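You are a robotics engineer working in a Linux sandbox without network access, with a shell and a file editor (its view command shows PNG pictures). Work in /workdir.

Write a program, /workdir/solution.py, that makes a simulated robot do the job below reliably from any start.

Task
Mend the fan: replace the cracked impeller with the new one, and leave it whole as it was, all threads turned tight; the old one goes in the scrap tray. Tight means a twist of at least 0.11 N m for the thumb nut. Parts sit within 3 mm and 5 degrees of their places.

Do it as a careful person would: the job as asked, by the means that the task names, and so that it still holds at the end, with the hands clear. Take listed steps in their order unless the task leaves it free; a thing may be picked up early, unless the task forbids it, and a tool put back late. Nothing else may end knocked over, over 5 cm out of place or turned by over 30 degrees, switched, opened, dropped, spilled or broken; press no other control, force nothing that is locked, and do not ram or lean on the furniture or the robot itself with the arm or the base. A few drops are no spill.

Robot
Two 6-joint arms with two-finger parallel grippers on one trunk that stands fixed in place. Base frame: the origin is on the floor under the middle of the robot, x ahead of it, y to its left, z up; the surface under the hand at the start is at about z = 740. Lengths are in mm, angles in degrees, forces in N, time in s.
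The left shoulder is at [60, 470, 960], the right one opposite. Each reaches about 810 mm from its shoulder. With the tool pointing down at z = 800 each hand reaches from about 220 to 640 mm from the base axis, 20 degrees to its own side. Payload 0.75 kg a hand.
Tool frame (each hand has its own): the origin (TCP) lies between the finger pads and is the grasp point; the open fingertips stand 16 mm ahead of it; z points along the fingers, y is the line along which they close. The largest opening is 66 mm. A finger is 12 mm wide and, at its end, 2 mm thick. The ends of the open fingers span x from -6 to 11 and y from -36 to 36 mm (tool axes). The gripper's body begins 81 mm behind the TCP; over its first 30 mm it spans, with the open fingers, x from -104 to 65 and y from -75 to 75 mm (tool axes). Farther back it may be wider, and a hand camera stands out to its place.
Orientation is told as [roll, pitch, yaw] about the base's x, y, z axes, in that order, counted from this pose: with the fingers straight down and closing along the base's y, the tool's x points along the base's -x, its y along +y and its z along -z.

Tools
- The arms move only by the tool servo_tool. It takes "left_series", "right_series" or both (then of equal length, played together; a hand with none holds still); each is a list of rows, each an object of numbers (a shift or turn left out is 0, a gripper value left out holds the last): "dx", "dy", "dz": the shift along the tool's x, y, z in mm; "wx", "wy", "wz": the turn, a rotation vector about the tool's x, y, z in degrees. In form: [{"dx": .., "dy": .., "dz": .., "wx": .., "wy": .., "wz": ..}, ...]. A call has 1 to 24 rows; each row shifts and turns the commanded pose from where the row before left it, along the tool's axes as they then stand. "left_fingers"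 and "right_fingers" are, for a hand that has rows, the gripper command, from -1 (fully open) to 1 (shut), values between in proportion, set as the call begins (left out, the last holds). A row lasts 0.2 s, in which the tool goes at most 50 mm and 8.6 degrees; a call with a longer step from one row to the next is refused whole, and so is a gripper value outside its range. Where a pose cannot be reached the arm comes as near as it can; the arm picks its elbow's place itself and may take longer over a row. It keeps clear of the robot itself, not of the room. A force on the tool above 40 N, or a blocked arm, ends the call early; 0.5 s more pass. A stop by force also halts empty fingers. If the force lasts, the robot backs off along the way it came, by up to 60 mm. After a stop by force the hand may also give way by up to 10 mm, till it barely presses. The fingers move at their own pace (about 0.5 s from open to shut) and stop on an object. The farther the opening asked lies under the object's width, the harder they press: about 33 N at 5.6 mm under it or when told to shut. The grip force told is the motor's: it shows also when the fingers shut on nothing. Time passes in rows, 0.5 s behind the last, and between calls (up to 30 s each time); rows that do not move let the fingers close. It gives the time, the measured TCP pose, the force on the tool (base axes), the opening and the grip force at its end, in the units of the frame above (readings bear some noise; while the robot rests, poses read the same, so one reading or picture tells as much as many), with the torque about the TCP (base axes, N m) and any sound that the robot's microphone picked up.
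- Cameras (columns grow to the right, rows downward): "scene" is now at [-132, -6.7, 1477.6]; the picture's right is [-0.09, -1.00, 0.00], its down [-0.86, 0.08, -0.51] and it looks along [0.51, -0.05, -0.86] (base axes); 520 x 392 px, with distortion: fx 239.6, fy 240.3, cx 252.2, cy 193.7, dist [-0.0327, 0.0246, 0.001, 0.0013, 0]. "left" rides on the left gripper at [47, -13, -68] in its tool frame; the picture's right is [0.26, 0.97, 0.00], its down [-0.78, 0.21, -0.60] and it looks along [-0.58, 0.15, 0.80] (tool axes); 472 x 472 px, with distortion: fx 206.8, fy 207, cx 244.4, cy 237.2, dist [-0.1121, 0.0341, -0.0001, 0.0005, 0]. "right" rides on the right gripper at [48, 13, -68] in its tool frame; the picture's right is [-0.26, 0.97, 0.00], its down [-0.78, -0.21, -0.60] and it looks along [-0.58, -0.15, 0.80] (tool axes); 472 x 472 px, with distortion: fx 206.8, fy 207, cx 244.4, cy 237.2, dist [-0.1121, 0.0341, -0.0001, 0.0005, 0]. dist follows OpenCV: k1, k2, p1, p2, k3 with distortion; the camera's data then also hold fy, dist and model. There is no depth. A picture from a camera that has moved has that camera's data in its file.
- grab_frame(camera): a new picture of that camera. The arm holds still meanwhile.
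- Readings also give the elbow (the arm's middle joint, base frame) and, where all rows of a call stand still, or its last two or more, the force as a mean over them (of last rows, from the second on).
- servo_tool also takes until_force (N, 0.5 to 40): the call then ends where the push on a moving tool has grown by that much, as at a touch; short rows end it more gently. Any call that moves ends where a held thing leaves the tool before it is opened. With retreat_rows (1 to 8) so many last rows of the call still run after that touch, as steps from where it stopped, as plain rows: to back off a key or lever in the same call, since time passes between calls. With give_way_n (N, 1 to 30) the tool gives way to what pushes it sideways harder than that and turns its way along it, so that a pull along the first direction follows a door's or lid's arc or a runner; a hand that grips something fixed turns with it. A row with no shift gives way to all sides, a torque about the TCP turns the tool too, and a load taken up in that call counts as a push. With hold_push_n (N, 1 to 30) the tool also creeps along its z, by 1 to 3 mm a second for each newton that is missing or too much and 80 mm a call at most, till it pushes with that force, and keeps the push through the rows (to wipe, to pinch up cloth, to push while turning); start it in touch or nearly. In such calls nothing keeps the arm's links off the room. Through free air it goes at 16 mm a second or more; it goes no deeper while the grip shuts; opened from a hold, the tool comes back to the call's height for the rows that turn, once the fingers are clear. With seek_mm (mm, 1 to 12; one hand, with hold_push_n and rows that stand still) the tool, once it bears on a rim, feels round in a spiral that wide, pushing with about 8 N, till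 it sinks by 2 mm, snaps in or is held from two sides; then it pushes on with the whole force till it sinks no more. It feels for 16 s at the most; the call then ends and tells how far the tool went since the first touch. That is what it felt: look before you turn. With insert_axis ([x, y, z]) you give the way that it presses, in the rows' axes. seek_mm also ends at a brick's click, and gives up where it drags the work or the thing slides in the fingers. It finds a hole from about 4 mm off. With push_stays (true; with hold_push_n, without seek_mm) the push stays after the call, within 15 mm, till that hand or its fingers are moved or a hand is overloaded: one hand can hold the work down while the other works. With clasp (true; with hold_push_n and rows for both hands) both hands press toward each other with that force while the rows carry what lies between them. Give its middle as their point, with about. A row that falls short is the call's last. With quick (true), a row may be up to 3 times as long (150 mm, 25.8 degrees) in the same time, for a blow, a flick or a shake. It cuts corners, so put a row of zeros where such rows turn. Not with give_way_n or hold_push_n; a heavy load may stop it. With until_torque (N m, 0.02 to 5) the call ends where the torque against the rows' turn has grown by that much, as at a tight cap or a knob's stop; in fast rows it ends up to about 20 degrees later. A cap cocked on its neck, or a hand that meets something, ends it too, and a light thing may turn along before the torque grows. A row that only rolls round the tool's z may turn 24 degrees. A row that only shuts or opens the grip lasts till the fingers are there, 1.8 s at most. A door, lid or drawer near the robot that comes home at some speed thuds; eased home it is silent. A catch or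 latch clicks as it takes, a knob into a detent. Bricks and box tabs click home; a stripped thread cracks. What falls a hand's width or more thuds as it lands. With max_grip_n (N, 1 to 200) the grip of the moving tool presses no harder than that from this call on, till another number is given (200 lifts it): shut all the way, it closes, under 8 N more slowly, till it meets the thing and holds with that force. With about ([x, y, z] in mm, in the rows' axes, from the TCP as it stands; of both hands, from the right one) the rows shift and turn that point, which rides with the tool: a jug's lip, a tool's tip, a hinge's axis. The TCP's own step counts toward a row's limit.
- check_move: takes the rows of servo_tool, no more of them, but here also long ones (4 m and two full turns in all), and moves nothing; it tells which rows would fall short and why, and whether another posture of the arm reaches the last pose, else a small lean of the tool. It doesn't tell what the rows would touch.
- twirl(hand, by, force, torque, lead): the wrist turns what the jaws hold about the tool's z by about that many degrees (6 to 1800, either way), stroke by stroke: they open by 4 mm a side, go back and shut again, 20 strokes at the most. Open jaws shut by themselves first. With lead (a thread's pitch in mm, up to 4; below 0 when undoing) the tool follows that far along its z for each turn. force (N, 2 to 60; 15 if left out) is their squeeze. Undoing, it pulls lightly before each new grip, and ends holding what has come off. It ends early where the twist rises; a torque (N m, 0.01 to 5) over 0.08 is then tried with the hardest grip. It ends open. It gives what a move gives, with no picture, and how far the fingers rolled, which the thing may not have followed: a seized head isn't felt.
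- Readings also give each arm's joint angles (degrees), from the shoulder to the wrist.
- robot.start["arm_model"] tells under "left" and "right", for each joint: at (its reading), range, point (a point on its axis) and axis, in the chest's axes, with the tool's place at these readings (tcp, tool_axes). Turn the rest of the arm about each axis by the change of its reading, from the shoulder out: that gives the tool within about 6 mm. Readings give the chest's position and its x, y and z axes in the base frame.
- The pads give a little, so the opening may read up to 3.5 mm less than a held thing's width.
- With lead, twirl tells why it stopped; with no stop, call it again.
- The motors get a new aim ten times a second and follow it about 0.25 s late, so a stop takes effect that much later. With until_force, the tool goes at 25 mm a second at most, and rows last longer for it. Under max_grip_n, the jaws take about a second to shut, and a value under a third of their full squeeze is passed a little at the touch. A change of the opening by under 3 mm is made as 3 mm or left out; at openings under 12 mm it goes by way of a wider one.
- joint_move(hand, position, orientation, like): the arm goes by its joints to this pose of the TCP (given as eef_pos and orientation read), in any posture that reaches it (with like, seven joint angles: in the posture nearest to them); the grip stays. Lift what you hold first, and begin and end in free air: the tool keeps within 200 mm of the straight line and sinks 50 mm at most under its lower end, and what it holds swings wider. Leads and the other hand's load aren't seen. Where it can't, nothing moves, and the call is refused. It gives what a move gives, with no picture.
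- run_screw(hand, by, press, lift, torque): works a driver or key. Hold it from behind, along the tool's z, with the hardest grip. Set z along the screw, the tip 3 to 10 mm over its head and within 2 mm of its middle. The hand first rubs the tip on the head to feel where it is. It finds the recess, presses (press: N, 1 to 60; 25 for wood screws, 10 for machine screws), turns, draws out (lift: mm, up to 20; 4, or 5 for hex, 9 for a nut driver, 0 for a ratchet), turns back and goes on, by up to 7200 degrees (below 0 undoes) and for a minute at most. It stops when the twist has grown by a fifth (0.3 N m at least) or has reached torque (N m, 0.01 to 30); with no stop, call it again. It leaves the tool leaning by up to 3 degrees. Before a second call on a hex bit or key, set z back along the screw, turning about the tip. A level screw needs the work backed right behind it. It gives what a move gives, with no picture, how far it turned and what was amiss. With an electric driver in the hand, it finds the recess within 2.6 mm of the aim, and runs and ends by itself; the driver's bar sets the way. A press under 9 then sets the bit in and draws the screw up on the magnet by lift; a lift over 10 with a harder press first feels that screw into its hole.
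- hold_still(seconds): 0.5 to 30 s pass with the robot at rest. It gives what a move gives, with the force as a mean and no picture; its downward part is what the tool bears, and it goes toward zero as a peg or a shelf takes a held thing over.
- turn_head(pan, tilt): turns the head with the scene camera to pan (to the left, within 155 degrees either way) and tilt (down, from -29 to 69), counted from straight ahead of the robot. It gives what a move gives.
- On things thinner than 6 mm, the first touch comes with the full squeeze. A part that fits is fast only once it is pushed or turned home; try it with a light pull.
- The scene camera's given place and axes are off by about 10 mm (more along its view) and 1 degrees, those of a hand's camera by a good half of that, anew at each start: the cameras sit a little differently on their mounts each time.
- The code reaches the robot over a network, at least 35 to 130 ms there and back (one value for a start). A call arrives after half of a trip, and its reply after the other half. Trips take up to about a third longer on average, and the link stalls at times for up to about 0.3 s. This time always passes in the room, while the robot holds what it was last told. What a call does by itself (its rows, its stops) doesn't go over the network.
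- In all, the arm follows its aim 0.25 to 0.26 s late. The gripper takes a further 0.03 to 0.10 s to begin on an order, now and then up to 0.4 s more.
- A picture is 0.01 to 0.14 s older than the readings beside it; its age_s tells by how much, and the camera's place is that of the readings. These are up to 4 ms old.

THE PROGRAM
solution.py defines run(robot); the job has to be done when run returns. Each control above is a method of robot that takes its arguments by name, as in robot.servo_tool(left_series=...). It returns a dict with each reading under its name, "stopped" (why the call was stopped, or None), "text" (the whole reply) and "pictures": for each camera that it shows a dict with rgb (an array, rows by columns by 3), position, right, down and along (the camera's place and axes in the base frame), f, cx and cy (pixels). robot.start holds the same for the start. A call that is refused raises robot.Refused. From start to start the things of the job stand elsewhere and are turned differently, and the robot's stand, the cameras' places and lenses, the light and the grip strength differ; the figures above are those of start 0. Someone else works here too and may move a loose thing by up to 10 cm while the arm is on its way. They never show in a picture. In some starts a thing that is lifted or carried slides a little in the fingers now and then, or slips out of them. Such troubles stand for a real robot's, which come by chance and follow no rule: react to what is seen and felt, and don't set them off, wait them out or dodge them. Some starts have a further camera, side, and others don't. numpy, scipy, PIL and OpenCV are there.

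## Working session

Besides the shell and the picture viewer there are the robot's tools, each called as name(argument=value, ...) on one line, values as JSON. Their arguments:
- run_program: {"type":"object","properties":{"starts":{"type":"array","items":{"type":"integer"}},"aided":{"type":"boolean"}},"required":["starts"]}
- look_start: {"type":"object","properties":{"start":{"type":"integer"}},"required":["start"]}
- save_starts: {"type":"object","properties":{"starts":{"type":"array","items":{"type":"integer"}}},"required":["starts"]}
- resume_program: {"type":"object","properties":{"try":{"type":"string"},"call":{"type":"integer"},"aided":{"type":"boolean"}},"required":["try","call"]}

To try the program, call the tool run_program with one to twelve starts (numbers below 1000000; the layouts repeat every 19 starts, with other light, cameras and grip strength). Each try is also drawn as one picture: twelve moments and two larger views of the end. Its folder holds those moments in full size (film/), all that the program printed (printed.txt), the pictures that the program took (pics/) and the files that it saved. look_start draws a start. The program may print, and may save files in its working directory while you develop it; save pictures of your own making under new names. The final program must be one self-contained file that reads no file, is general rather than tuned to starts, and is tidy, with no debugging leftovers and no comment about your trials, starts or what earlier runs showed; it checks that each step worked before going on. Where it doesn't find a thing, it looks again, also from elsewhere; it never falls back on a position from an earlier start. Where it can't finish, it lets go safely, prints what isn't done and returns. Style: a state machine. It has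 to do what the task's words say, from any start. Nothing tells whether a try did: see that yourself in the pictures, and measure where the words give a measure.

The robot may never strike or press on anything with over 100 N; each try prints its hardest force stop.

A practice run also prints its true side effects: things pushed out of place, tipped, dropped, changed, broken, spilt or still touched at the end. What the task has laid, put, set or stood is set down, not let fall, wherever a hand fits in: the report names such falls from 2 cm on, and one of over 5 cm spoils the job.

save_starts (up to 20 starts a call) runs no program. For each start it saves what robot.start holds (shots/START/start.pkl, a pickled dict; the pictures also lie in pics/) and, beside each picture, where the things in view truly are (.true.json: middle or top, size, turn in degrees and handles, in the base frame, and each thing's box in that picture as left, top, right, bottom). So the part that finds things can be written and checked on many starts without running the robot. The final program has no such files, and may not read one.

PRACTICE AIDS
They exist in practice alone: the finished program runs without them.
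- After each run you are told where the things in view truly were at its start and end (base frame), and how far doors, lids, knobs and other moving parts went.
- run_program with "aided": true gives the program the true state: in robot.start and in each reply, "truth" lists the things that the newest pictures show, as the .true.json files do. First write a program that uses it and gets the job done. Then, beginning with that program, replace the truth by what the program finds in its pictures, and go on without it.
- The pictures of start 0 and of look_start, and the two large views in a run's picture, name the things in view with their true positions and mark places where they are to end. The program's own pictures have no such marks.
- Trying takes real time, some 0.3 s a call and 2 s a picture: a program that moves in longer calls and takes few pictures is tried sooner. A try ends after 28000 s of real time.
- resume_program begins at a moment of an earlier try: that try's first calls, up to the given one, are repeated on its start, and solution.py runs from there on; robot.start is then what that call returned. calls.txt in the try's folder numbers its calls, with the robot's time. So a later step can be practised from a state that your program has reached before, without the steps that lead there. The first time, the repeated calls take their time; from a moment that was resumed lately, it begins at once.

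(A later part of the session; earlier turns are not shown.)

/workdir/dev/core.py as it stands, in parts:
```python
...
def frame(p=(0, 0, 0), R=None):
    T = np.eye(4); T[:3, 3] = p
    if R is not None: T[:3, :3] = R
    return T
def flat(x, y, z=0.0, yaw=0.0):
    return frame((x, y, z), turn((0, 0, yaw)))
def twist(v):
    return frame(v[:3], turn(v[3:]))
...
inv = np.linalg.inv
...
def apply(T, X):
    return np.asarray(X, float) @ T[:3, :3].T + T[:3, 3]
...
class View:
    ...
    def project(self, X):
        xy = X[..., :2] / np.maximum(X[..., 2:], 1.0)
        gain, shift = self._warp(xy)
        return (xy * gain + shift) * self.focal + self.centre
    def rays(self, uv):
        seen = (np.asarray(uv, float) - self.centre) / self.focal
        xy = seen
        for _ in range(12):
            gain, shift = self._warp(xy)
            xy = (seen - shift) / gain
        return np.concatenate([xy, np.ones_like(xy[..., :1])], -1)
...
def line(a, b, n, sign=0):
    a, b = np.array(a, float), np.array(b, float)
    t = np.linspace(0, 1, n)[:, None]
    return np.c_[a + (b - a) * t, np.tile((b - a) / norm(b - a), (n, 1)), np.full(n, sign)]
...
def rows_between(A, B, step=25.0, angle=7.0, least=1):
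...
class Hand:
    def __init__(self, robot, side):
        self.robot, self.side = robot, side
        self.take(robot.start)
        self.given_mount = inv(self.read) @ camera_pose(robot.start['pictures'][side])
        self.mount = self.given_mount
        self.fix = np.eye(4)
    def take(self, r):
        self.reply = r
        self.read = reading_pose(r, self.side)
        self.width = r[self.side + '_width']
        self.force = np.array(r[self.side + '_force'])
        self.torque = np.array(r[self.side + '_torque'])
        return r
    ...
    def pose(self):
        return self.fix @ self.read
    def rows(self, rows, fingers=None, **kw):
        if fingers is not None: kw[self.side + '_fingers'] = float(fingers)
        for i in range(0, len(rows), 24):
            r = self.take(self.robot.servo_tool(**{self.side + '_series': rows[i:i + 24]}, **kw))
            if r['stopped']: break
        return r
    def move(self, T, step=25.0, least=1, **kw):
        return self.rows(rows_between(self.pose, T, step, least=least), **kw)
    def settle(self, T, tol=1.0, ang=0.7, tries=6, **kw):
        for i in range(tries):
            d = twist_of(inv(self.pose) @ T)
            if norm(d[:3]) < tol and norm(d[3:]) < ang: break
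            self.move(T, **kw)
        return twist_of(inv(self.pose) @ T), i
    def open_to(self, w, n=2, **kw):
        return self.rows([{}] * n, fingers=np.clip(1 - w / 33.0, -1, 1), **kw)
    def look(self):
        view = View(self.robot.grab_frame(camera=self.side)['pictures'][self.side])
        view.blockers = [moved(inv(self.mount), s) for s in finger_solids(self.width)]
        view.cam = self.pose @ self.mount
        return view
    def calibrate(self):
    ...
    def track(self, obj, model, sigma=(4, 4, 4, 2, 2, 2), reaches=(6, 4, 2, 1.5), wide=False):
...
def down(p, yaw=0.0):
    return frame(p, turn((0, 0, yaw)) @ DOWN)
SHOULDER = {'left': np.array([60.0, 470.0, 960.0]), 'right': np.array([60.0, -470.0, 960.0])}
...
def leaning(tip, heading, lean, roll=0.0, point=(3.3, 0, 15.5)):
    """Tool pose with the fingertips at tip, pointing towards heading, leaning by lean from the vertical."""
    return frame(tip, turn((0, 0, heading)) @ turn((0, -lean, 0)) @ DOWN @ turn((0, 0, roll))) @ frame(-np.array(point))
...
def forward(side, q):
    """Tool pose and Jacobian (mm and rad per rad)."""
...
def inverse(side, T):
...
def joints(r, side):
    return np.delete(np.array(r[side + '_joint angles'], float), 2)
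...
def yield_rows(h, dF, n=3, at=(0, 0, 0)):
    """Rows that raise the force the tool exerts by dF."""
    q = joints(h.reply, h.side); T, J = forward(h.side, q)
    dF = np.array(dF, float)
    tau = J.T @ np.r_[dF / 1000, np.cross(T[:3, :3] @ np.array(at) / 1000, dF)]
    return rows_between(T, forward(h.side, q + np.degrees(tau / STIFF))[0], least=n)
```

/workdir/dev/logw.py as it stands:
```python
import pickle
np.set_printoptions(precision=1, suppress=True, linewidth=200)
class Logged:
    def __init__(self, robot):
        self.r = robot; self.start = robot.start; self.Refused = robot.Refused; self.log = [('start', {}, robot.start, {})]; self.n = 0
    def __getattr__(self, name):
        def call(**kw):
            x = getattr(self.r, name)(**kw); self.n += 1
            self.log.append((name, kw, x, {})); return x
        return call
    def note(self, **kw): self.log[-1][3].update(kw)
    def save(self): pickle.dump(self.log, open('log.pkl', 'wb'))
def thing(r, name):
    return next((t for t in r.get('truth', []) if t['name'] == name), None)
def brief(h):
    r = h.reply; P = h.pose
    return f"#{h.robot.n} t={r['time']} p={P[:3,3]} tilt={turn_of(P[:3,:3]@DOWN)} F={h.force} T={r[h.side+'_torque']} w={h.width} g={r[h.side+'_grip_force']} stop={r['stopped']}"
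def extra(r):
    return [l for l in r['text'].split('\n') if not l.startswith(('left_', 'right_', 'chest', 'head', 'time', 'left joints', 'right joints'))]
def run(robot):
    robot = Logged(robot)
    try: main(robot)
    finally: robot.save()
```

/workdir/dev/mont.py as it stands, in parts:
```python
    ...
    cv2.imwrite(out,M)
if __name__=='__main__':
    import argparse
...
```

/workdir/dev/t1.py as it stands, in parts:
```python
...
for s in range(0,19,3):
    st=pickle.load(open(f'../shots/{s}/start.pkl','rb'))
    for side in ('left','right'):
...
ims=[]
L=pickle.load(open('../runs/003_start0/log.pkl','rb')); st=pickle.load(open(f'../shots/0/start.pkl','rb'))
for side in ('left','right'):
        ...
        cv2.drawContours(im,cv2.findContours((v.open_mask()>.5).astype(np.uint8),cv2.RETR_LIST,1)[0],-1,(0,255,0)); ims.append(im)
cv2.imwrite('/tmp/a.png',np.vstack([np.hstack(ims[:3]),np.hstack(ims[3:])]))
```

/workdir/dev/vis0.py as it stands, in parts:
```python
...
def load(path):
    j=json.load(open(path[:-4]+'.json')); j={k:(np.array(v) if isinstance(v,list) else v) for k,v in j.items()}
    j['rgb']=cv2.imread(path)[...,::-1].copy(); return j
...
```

```bash
cd /workdir/dev; cat > ortho.py <<'EOF'
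exec(open('core.py').read()); exec(open('logw.py').read())
def ortho(pic,z=740,x0=100,x1=900,y0=-750,y1=750,res=3.0):
    v=View(pic); xs=np.arange(x1,x0,-res); ys=np.arange(y1,y0,-res)
    P=np.stack([*np.meshgrid(xs,ys,indexing='ij'),np.full((len(xs),len(ys)),z)],-1)
    uv=v.project(apply(inv(v.pose),P)).astype(np.float32)
    im=cv2.remap(pic['rgb'][...,::-1].copy(),uv[...,0],uv[...,1],cv2.INTER_LINEAR)
    im=(255*(im/255)**.7).astype(np.uint8)
    for x in range(200,900,100): cv2.line(im,(0,int((x1-x)/res)),(8,int((x1-x)/res)),(0,255,255)); cv2.putText(im,str(x),(10,int((x1-x)/res)+4),0,.3,(0,255,255))
    for y in range(-600,700,200): cv2.putText(im,'|'+str(y),(int((y1-y)/res),10),0,.3,(0,255,255))
    return im
if __name__=='__main__':
    ims=[ortho(pickle.load(open(f'../shots/{s}/start.pkl','rb'))['pictures']['scene']) for s in (0,1,4,5,6,7,10,12,13,14,16,18)]
    cv2.imwrite('/tmp/a.png',np.vstack([np.hstack(ims[i:i+3]) for i in range(0,12,3)]))
    L=pickle.load(open('../runs/003_start0/log.pkl','rb'))
    from vis0 import load
    for pic,pts in ((L[3]['pic'],[(355,50),(226,0)]),(load('../shots/0/pics/000_scene.png'),[(100,231),(350,207)])):
        v=View(pic); d=v.rays(np.array(pts,float))@v.pose[:3,:3].T
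        for z in (780,810,833): print(z,(v.pose[:3,3]+d*((z-v.pose[2,3])/d[:,2])[:,None]).round().tolist())
EOF
python3 ortho.py
cat > x7.py <<'EOF'
def tr(r,names=('fan housing','fan guard')): return [(t['name'][4:8],*[int(v) for v in t['centre']],int(t['yaw']),t['tilt']) for t in r['truth'] if t['name'] in names]
def sh(h,r,names=('fan housing','fan guard')): print(f"#{h.robot.n} p={h.pose[:3,3]} F={h.force} Tz={h.torque[2]} w={h.width}",r['stopped'] or '',extra(r) or '',tr(r,names))
up=lambda T,z: frame((0,0,z))@T
def opening(robot):
    h=Hand(robot,'right'); g=Hand(robot,'left'); t=thing(robot.start,'fan housing'); H=flat(*t['centre'][:2],740,t['yaw']); c=H[:3,3]
    h.calibrate(); g.calibrate()
    tip=apply(H,(60,-40,10.2)); head=np.degrees(np.arctan2(*(tip-SHOULDER['left'])[1::-1]))
    P=leaning(tip,head,33,160)
    g.move(up(leaning(tip,head,20,80),170),fingers=1)
    g.move(up(P,110))
    g.track(H,closed_fan_edges,(15,15,10,4,4,4),(10,8,5,3,2,1.5),wide=True)
    g.settle(up(P,5),2,1)
    for want in (8,14,20,26,30,32):
        r=g.rows(yield_rows(g,np.array([0,0,-want])+g.force*[.5,.5,1],at=(3,0,15)))
    h.take(r)
    h.move(down(c+[0,0,170],20)); 
    h.track(H,closed_fan_edges,(15,15,10,4,4,4),(10,8,5,3,2,1.5),wide=True)
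    h.settle(down(c+[0,0,115],20)); h.track(H,closed_fan_edges)
    G=down(c+[0,0,89+15-14],20)@frame((-2.5,0,0))
    h.settle(G); h.track(H,closed_fan_edges)
    r=h.rows([{}]*4,fingers=1)
    for i in range(12):
        r=h.rows([{'dz':-2}]*3); sh(h,r)
        if h.pose[2,3]>845: break
    h.move(up(G,60)); h.look()
    g.take(h.reply); g.rows(rows_between(g.pose,up(g.pose,40),step=8)); g.move(up(P,120)); g.move(leaning((330,150,960),head,10,160))
    Q=frame((-120,-180,0))@G
    h.move(up(Q,40)); h.settle(up(Q,-23),2,1)
    r=h.rows([{'dz':2}]*12,until_force=6); sh(h,r)
    r=h.open_to(66,3); h.look(); h.move(up(Q,40)); sh(h,h.reply); h.look()
    return h,g,H,c
def main(robot):
    h,g,H,c=opening(robot)
    for T in (down(c+[0,0,130],20),down(c+[0,0,85],20),down(c+[0,0,85],-30),down(c+[0,0,85],80),leaning(c+[-30,-30,80],40,-20),leaning(c+[-60,-60,70],40,0),leaning(c+[-95,-95,50],40,15)):
        h.move(T); print(h.track(H,plate_edges,(8,8,8,3,3,3),(8,5,3,2,1.5))); robot.note(cam=h.pose@h.mount,mount=h.mount,width=h.width)
    h.move(down(c+[0,0,120],20)); h.track(H,plate_edges)
    G=down(c+[0,0,64+15-12],20)@frame((-3,0,0))
    h.open_to(40); h.settle(up(G,18)); h.track(H,plate_edges); h.settle(G); print(h.track(H,plate_edges))
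    N=('fan housing','thumb nut','cracked impeller')
    r=h.rows([{}]*4,fingers=1); sh(h,r,N); h.look()
    for i in range(4):
        r=h.rows([{'wz':-5}]*3); sh(h,r,N)
    h.look()
EOF
cat core.py logw.py x7.py > ../solution.py
```

```text
780 [[183.0, 574.0, 780.0], [183.0, 420.0, 780.0]]
810 [[207.0, 561.0, 810.0], [207.0, 425.0, 810.0]]
833 [[226.0, 551.0, 833.0], [226.0, 430.0, 833.0]]
780 [[190.0, 444.0, 780.0], [204.0, -360.0, 780.0]]
810 [[176.0, 425.0, 810.0], [189.0, -344.0, 810.0]]
833 [[165.0, 410.0, 833.0], [178.0, -333.0, 833.0]]
```

View /tmp/a.png

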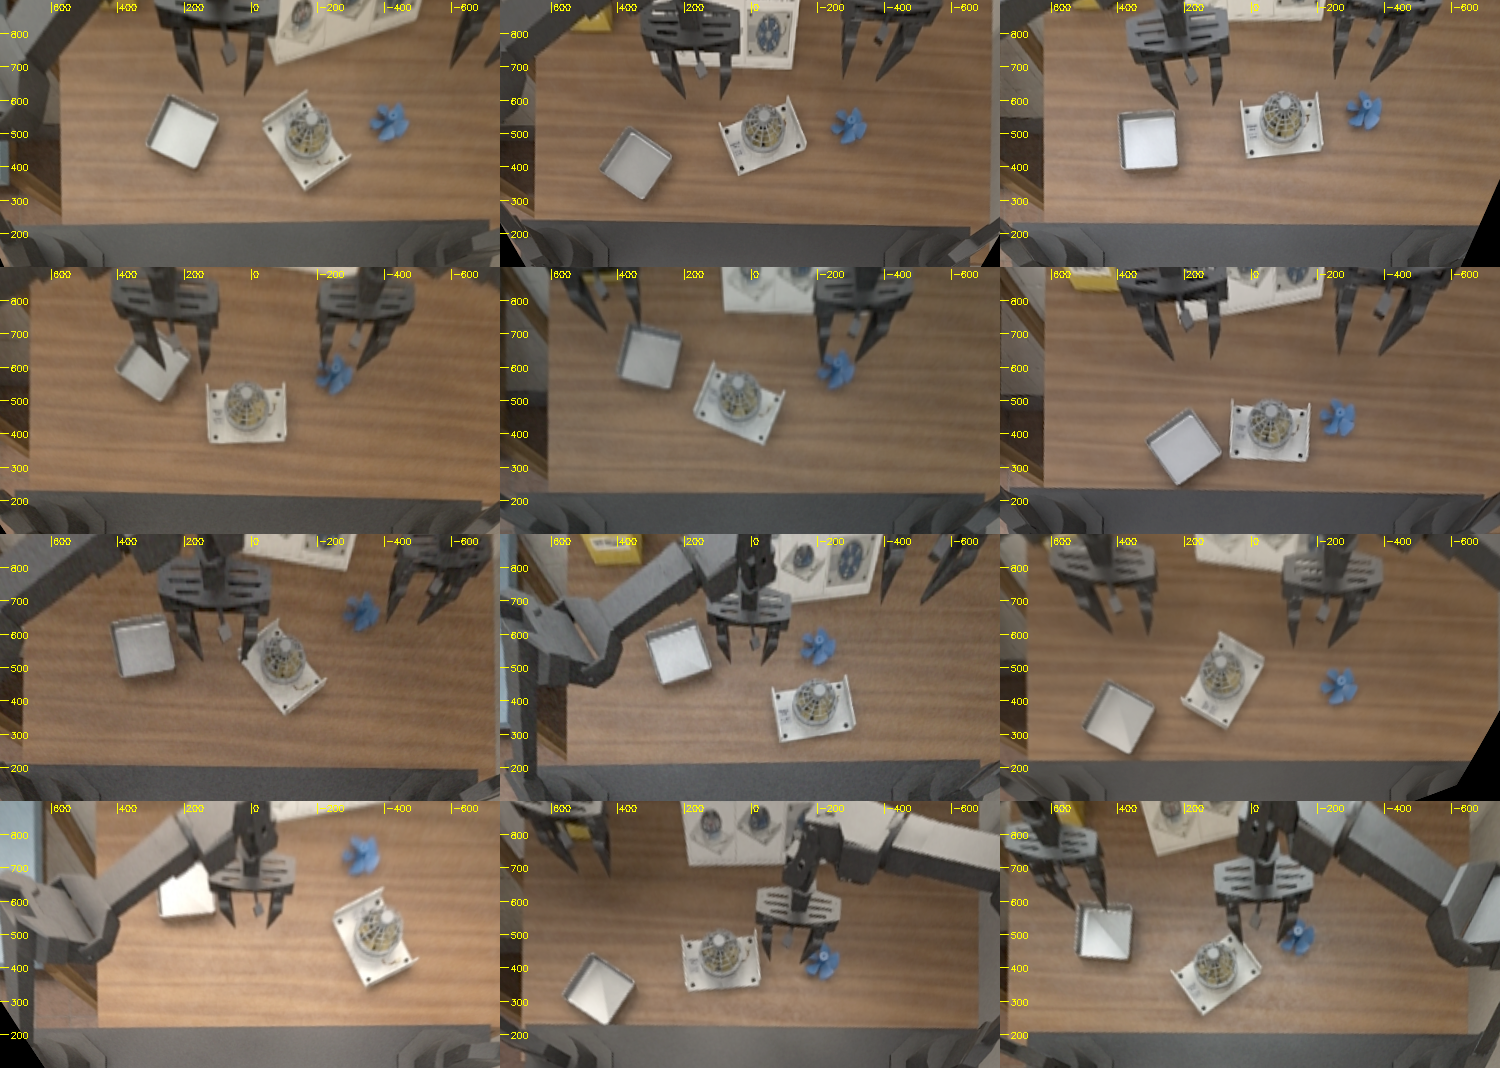

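run_program(starts=[0], aided=true)

```text
start 0: the program ran to its end; ended at 97 s after 90 calls; force stops 8, the hardest at 65 N; side effects: none; picture: runs/010_start0/film.png
truly, at the start (base frame, mm): fan housing middle [441.0, -162.0, 768.0], turned -146.0 degrees; new impeller middle [499.0, -401.0, 756.0], turned -47.0 degrees; thumb nut middle [441.0, -162.0, 797.0], turned -146.0 degrees; fan guard middle [441.0, -162.0, 801.0], turned -146.0 degrees; cracked impeller middle [440.0, -163.0, 774.0], turned -146.0 degrees; fan scrap top [470.0, 188.0, 744.0], turned -116.0 degrees; scrap tray middle [470.0, 188.0, 752.0], turned -116.0 degrees
truly, at the end (base frame, mm): fan housing middle [315.0, -334.0, 768.0], turned -150.0 degrees; new impeller middle [499.0, -401.0, 756.0], turned -47.0 degrees; thumb nut middle [315.0, -334.0, 797.0], turned -150.0 degrees; fan guard middle [315.0, -334.0, 801.0], turned -150.0 degrees; cracked impeller middle [314.0, -335.0, 774.0], turned -150.0 degrees; fan scrap top [470.0, 188.0, 744.0], turned -116.0 degrees; scrap tray middle [470.0, 188.0, 752.0], turned -116.0 degrees; leaflet middle [826.0, -255.0, 873.0], turned -73.0 degrees
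 -170, 775, -149, 4), ('guar', 433, -170, 808, -149, 4)]
#37 p=[ 437.2 -168.7  841.3] F=[  0.5   2.4 -14.3] Tz=0.01 w=30.4  ['stops so far: 2, the hardest at 42 N'] [('hous', 435, -170, 778, -148, 5), ('guar', 432, -170, 811, -148, 5)]
#38 p=[ 436.6 -168.8  843.5] F=[  1.7   1.7 -15. ] Tz=0.04 w=30.4  ['stops so far: 2, the hardest at 42 N'] [('hous', 435, -171, 780, -148, 6), ('guar', 432, -171, 813, -148, 6)]
#39 p=[ 436.1 -169.   846. ] F=[  3.    2.5 -16.4] Tz=0.03 w=30.4  ['stops so far: 2, the hardest at 42 N'] [('hous', 436, -171, 783, -148, 7), ('guar', 431, -171, 815, -148, 7)]
#52 p=[ 328.4 -338.5  834. ] F=[-1.1  0.9  1.6] Tz=0.02 w=30.4 stopped in row 3 (right hand): the force on the tool changed by as much as was asked; the commanded pose now lies on the row's line, as far along as the tool got ['stops so far: 9, the hardest at 65 N', "stopped in row 3 (right hand): the force on the tool changed by as much as was asked; the commanded pose now lies on the row's line, as far along as the tool got"] [('hous', 315, -334, 768, -150, 0), ('guar', 315, -334, 801, -150, 0)]
#55 p=[ 319.3 -345.5  864.1] F=[-0.1 -0.2 -2.6] Tz=-0.04 w=66.0  ['stops so far: 9, the hardest at 65 N'] [('hous', 315, -334, 768, -150, 0), ('guar', 315, -334, 801, -150, 0)]
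(np.float64(0.05), 5)
(np.float64(0.03), 3)
(np.float64(0.04), 6)
(np.float64(0.01), 1)
(np.float64(0.04), 7)
(np.float64(0.04), 6)
(np.float64(0.09), 6)
(np.float64(0.03), 2)
#84 p=[ 443.1 -160.7  805. ] F=[-0.5  0.3 -1.2] Tz=0.02 w=0.0  ['stops so far: 9, the hardest at 65 N'] [('hous', 315, -334, 768, -150, 0), ('b nu', 315, -334, 797, -150, 0), ('ked ', 314, -335, 774, -150, 0)]
#86 p=[ 443.5 -161.   805.5] F=[-0.2  0.1 -0.7] Tz=0.01 w=0.0  ['stops so far: 9, the hardest at 65 N'] [('hous', 315, -334, 768, -150, 0), ('b nu', 315, -334, 797, -150, 0), ('ked ', 314, -335, 774, -150, 0)]
#87 p=[ 444.5 -161.1  805.7] F=[ 2.1  1.8 -0.5] Tz=0.01 w=0.0  ['stops so far: 9, the hardest at 65 N'] [('hous', 315, -334, 768, -150, 0), ('b nu', 315, -334, 797, -150, 0), ('ked ', 314, -335, 774, -150, 0)]
#88 p=[ 444.1 -160.1  806.6] F=[-1.3 -0.3 -0.4] Tz=0.06 w=0.0  ['stops so far: 9, the hardest at 65 N'] [('hous', 315, -334, 768, -150, 0), ('b nu', 315, -334, 797, -150, 0), ('ked ', 314, -335, 774, -150, 0)]
#89 p=[ 444.1 -161.1  806.9] F=[-1.9 -1.2  0.4] Tz=-0.01 w=0.0  ['stops so far: 9, the hardest at 65 N'] [('hous', 315, -334, 768, -150, 0), ('b nu', 315, -334, 797, -150, 0), ('ked ', 314, -335, 774, -150, 0)]
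```

```bash
cd /workdir; P=runs/010_start0/pics; ls $P/*_right.png | tail -15 | tr '\n' ' '; python3 dev/mont.py $(ls $P/*_right.png | tail -15 | sed -n '1p;2p;5p;8p;10p;11p;14p;15p') -c 4 -s 1.25 --crop 50 20 430 400 -g 0.7 -o /tmp/b.png
```

```text
runs/010_start0/pics/048_right.png runs/010_start0/pics/064_right.png runs/010_start0/pics/066_right.png runs/010_start0/pics/069_right.png runs/010_start0/pics/071_right.png runs/010_start0/pics/073_right.png runs/010_start0/pics/076_right.png runs/010_start0/pics/078_right.png runs/010_start0/pics/080_right.png runs/010_start0/pics/082_right.png runs/010_start0/pics/085_right.png runs/010_start0/pics/089_right.png runs/010_start0/pics/097_right.png runs/010_start0/pics/099_right.png runs/010_start0/pics/105_right.png 
```

View /tmp/b.png

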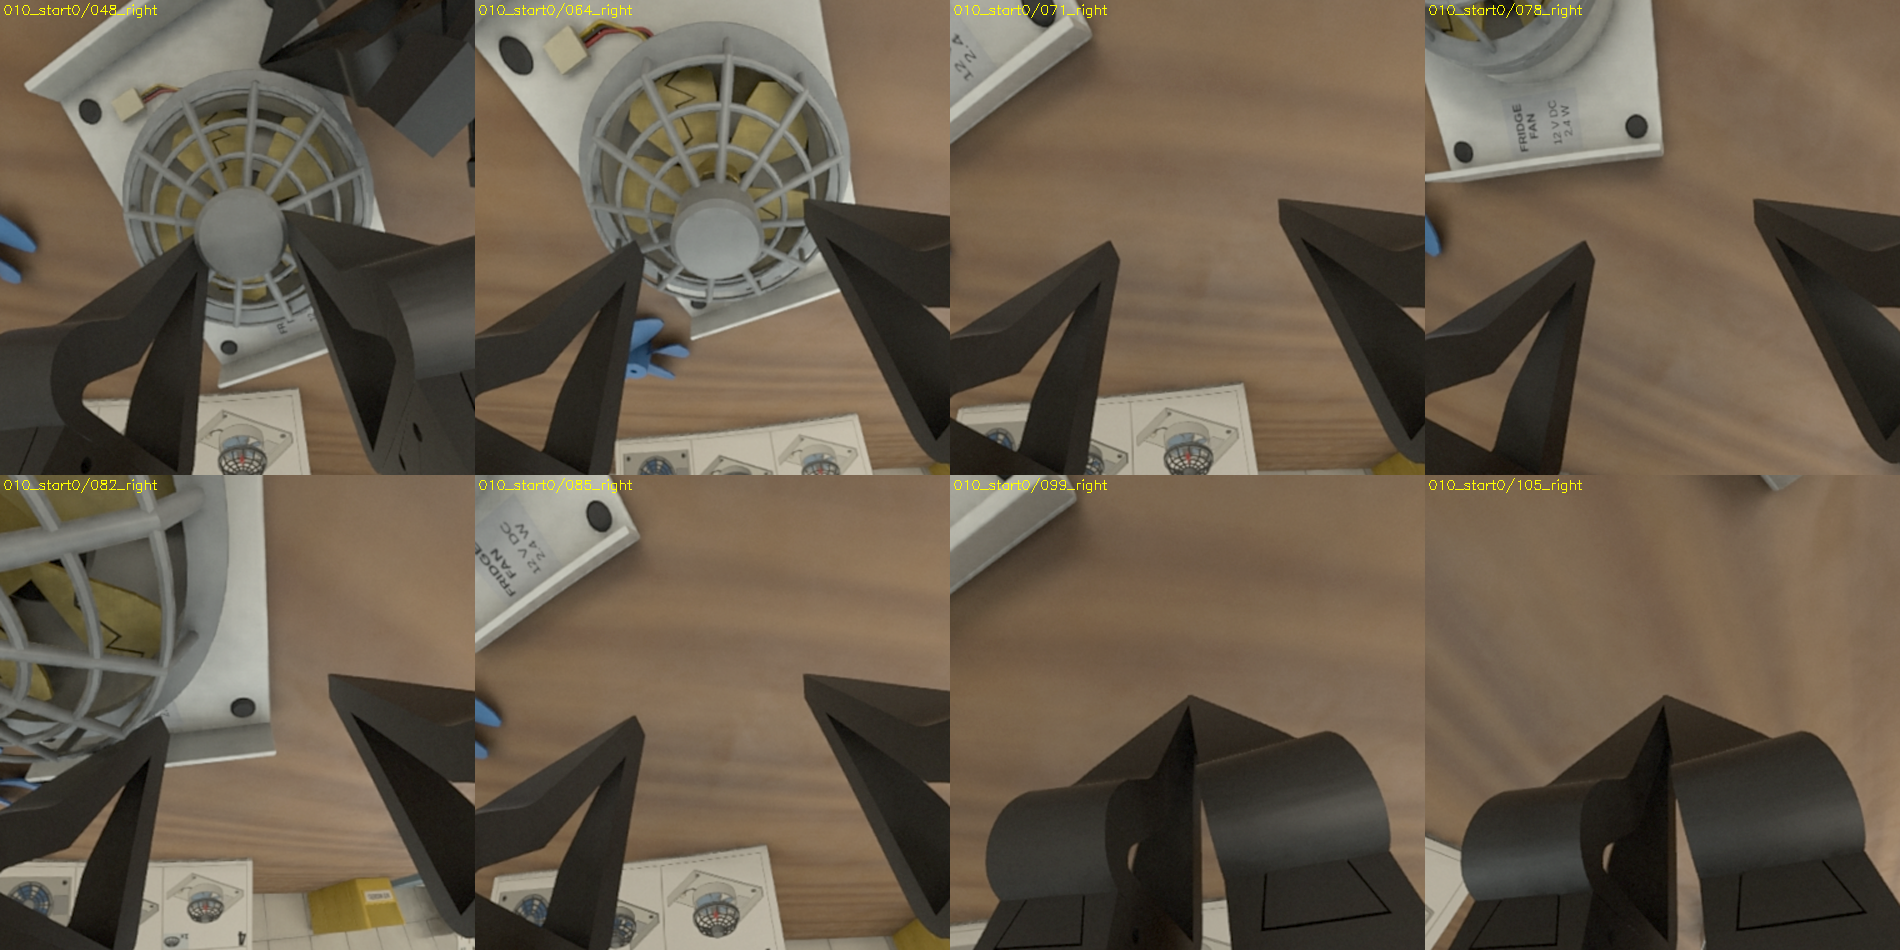

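```bash
cd /workdir/dev; cat > lg.py <<'EOF'
exec(open('core.py').read()); exec(open('logw.py').read())
import sys
L=pickle.load(open(f'../runs/{sys.argv[1]}/log.pkl','rb'))
a,b=int(sys.argv[2]),int(sys.argv[3]); sides=sys.argv[4:] or ['left','right']
for i,(name,kw,r,nt) in enumerate(L):
    if not a<=i<=b or name=='grab_frame': continue
    who=''.join(k[0] for k in kw if k.endswith('_series')) or name
    print(i,who,*[f"{np.array(r[s+'_eef_pos'])} F{np.array(r[s+'_force'])}" for s in sides],(r['stopped'] or '')[:260])
EOF
python3 lg.py 010_start0 9 18 left | sed 's/  */ /g'; python3 lg.py 010_start0 30 46 | sed 's/  */ /g'
```

```text
9 l [ 357.6 -159.1 765.8] F[-4.3 6.2 8.1] 
10 l [ 357.6 -158.8 765.1] F[ 11.9 -24.2 27. ] 
11 l [ 357.7 -159. 765.1] F[-8.3 20.1 26.1] 
12 l [ 356. -159.8 767. ] F[-2.2 5.8 0.6] stopped in row 3 (left hand): the force on the tool passed its limit at 40 N (the readings are from after the stop); the commanded pose is now the measured one
13 l [ 354.4 -155. 765.7] F[-3.4 5.1 4.5] stopped in row 6 (left hand): the force on the tool passed its limit at 42 N (the readings are from after the stop); the commanded pose is now the measured one
14 r [ 354.5 -155.2 765.8] F[ 0.4 -1.2 2. ] 
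16 r [ 354.5 -155.2 765.8] F[ 0.1 -0.4 0.6] 
17 r [ 354.5 -155.2 765.8] F[ 0. -0.7 0.7] 
18 r [ 354.5 -155.2 765.8] F[-0.7 -0.6 1.3] 
30 r [ 354.7 -155.3 765.8] F[-1. 0.6 0.6] [ 445.7 -157.9 829.4] F[-1.3 -1.8 4.2] 
31 r [ 354.4 -155.5 765.9] F[-0.7 1.1 0.3] [ 444.9 -159.1 829.1] F[-0.1 -0.5 -3. ] 
32 r [ 353.8 -155.7 766.2] F[-1.1 0.3 1.8] [ 442.5 -161.4 829.5] F[ 0.7 -1.1 -5.6] 
33 r [ 353.3 -156.1 766.4] F[-0.4 0.3 3.3] [ 440.6 -162.9 830.5] F[-0.8 -0.6 -8.2] 
34 r [ 353. -156.4 766.6] F[-1.2 1.1 3. ] [ 439.6 -163.5 831.8] F[ 0.7 0.8 -9.4] 
35 r [ 353. -156.6 767. ] F[-1.2 0.8 3.3] [ 438.8 -164.2 833. ] F[ 2.6 2.2 -10.7] 
36 r [ 352.8 -157.1 767.9] F[-1.3 1.2 6. ] [ 436.8 -165.8 836.4] F[ 1.8 1.3 -13. ] 
37 r [ 353.8 -157.1 768.9] F[-0.1 0.6 4.5] [ 436. -166.2 838.9] F[ 0.5 2.4 -14.3] 
38 r [ 354.6 -157.2 769.4] F[ 0.2 -0.5 6.5] [ 435.3 -166.3 841.1] F[ 1.7 1.7 -15. ] 
39 r [ 355.6 -156.9 770.3] F[0.3 0.6 5.5] [ 434.7 -166.5 843.6] F[ 3. 2.5 -16.4] 
40 r [ 362.7 -154.4 772.8] F[ 2. -1.6 -0.2] [ 437.2 -164.6 850.3] F[ 2.8 0.8 -2. ] stopped in row 2 (right hand): the arm was blocked; the commanded pose is now the measured one
42 l [ 360.6 -151.9 799.6] F[ 3.9 -9.3 -3.2] [ 437. -164.5 849.9] F[ 2.3 0.7 -1.9] 
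43 l [ 361.5 -149.2 875.9] F[ 0.7 -1.5 -3.3] [ 436.9 -164.6 849.5] F[ 2.4 1. -1.1] 
44 l [327.7 118.6 961.6] F[ 2. -4.4 0. ] [ 437.1 -164.8 849.2] F[ 3. 0.7 -1.5] 
45 r [327.5 119.1 961.6] F[ 2.8 -2.8 0. ] [ 312.2 -332.2 861.5] F[ 4.2 2. -6.1] 
46 r [327.9 119.1 961.7] F[ 0.8 -0.4 0. ] [ 320.1 -331.4 829.4] F[-2.9 0. 5. ] stopped in row 3 (right hand): the force on the tool passed its limit at 50 N (the readings are from after the stop); the commanded pose is now the measured one
```

```bash
cd /workdir/dev; cat > k3.py <<'EOF'
exec(open('core.py').read()); exec(open('logw.py').read())
import sys
np.set_printoptions(precision=2,formatter={'float':lambda x:f'{x:5.2f}'})
D=[];TAU=[]
for run_,side,a,b in (('009_start0','left',13,24),('010_start0','left',8,11),('009_start0','right',39,42),('010_start0','right',30,39),('005_start0','right',37,51),('006_start0','right',18,34)):
    L=pickle.load(open(f'../runs/{run_}/log.pkl','rb')); prev=None
    for i,(name,kw,r,_) in enumerate(L):
        if name!='servo_tool': continue
        q=joints(r,side); T,J=forward(side,q); tau=-J.T@np.r_[np.array(r[side+'_force'])/1000,r[side+'_torque']]
        if a<=i<=b and side+'_series' in kw and prev:
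            cmd=prev[2]
            for row in kw[side+'_series']: cmd=cmd@twist(np.array([row.get(k,0) for k in ('dx','dy','dz','wx','wy','wz')],float))
            d=inverse(side,cmd)-q
            if abs(q-prev[0]).max()<10:
                D.append(d); TAU.append(tau-prev[1])
                if run_[:3] in('009','010'): print(run_[:3],side[0],i,d[[0,1,2,4]],(tau-prev[1])[[0,1,2,4]],tau[[0,1,2,4]])
        prev=(q,tau,T)
D=np.array(D);TAU=np.array(TAU)
for j in range(6):
    k=(D[:,j]@TAU[:,j])/(D[:,j]@D[:,j]); print(j,round(k*57.3),(TAU[:,j]-k*D[:,j]).std().round(2),TAU[:,j].std().round(2))
EOF
python3 k3.py
```

```text
009 l 13 [ 0.21  0.09 -0.17 -0.09] [ 0.57 -0.18 -0.18 -0.09] [ 0.97  2.37  3.11  1.96]
009 l 14 [-0.03  0.08 -0.39 -0.22] [-0.57 -0.11 -1.02 -0.81] [ 0.40  2.26  2.08  1.15]
009 l 16 [-0.16  2.07  1.01  0.67] [ 0.16  6.56  4.39  1.51] [ 0.56  8.82  6.47  2.66]
009 l 17 [-0.34  0.81  0.35 -0.55] [-0.51  4.20  0.51 -0.95] [ 0.05 13.02  6.98  1.71]
009 l 18 [-0.04  0.35  0.05  0.68] [-0.31  1.74  1.90  1.12] [-0.26 14.76  8.88  2.83]
009 l 19 [ 0.20  1.77  0.97  0.67] [ 1.20  8.22  5.91  2.40] [ 0.93 22.98 14.79  5.23]
009 l 20 [-0.39 -0.52 -0.99 -1.12] [-1.48 -2.64 -4.82 -3.21] [-0.55 20.35  9.97  2.02]
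009 l 21 [ 0.22  0.36  0.82  1.09] [-0.06  0.37  1.70  1.42] [-0.60 20.72 11.67  3.45]
010 l 8 [ 0.17  1.35  1.39  0.36] [ 0.84  9.16  5.10  1.40] [ 0.41 11.59  6.66  1.87]
010 l 9 [-0.17 -1.63  0.88 -1.86] [-1.29 -7.63 -5.61 -2.44] [-0.88  3.96  1.05 -0.56]
010 l 10 [ 0.35  5.08  2.06  4.15] [ 1.09 20.44 17.11  8.40] [ 0.22 24.40 18.16  7.83]
010 l 11 [-0.20 -1.72 -2.33 -3.26] [ 0.56 -10.73 -13.74 -8.65] [ 0.78 13.67  4.42 -0.82]
009 r 40 [-0.00 -0.91 -0.49 -0.03] [-0.09 -1.01 -0.11  0.12] [-0.02  0.46  0.69  0.07]
009 r 41 [-0.00 -0.91 -0.49 -0.13] [ 0.32 -8.08 -5.48 -0.39] [ 0.30 -7.63 -4.79 -0.32]
009 r 42 [ 0.00 -0.81 -0.39 -0.32] [-0.59 -2.38 -1.97 -0.83] [-0.28 -10.01 -6.77 -1.15]
010 r 30 [-0.00  0.20  0.00  0.00] [ 0.03  1.72  0.35 -0.31] [ 0.30  1.89  0.50 -0.32]
010 r 31 [ 0.11 -0.58 -0.23  0.41] [-0.05 -3.06 -1.08  0.59] [ 0.25 -1.18 -0.59  0.27]
010 r 32 [ 0.02 -0.57 -0.15 -0.29] [ 0.49 -1.29 -0.66  0.00] [ 0.74 -2.47 -1.24  0.27]
010 r 33 [ 0.02 -0.55 -0.18 -0.07] [-0.65 -1.39 -0.98 -0.16] [ 0.08 -3.85 -2.22  0.10]
010 r 34 [ 0.02 -0.53 -0.11  0.04] [-0.10 -0.28  0.42  0.46] [-0.02 -4.13 -1.80  0.57]
010 r 35 [ 0.02 -0.42 -0.14  0.15] [ 0.07 -0.31  0.47  0.51] [ 0.05 -4.43 -1.33  1.07]
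010 r 36 [ 0.02 -0.20 -0.26 -0.14] [ 0.03 -1.29 -1.04 -0.24] [ 0.08 -5.73 -2.36  0.83]
010 r 37 [-0.08 -0.39  0.01 -0.02] [-0.84 -0.62 -0.40  0.01] [-0.76 -6.35 -2.76  0.85]
010 r 38 [ 0.02 -0.47 -0.12 -0.01] [ 0.60 -0.27 -0.01  0.12] [-0.16 -6.62 -2.78  0.97]
010 r 39 [ 0.02 -0.35 -0.04  0.10] [ 0.10 -0.52  0.10  0.31] [-0.06 -7.14 -2.67  1.28]
0 121 0.45 0.52
1 241 1.42 4.31
2 298 2.01 3.62
3 14 0.18 0.18
4 123 0.46 1.9
5 9 0.04 0.17
```

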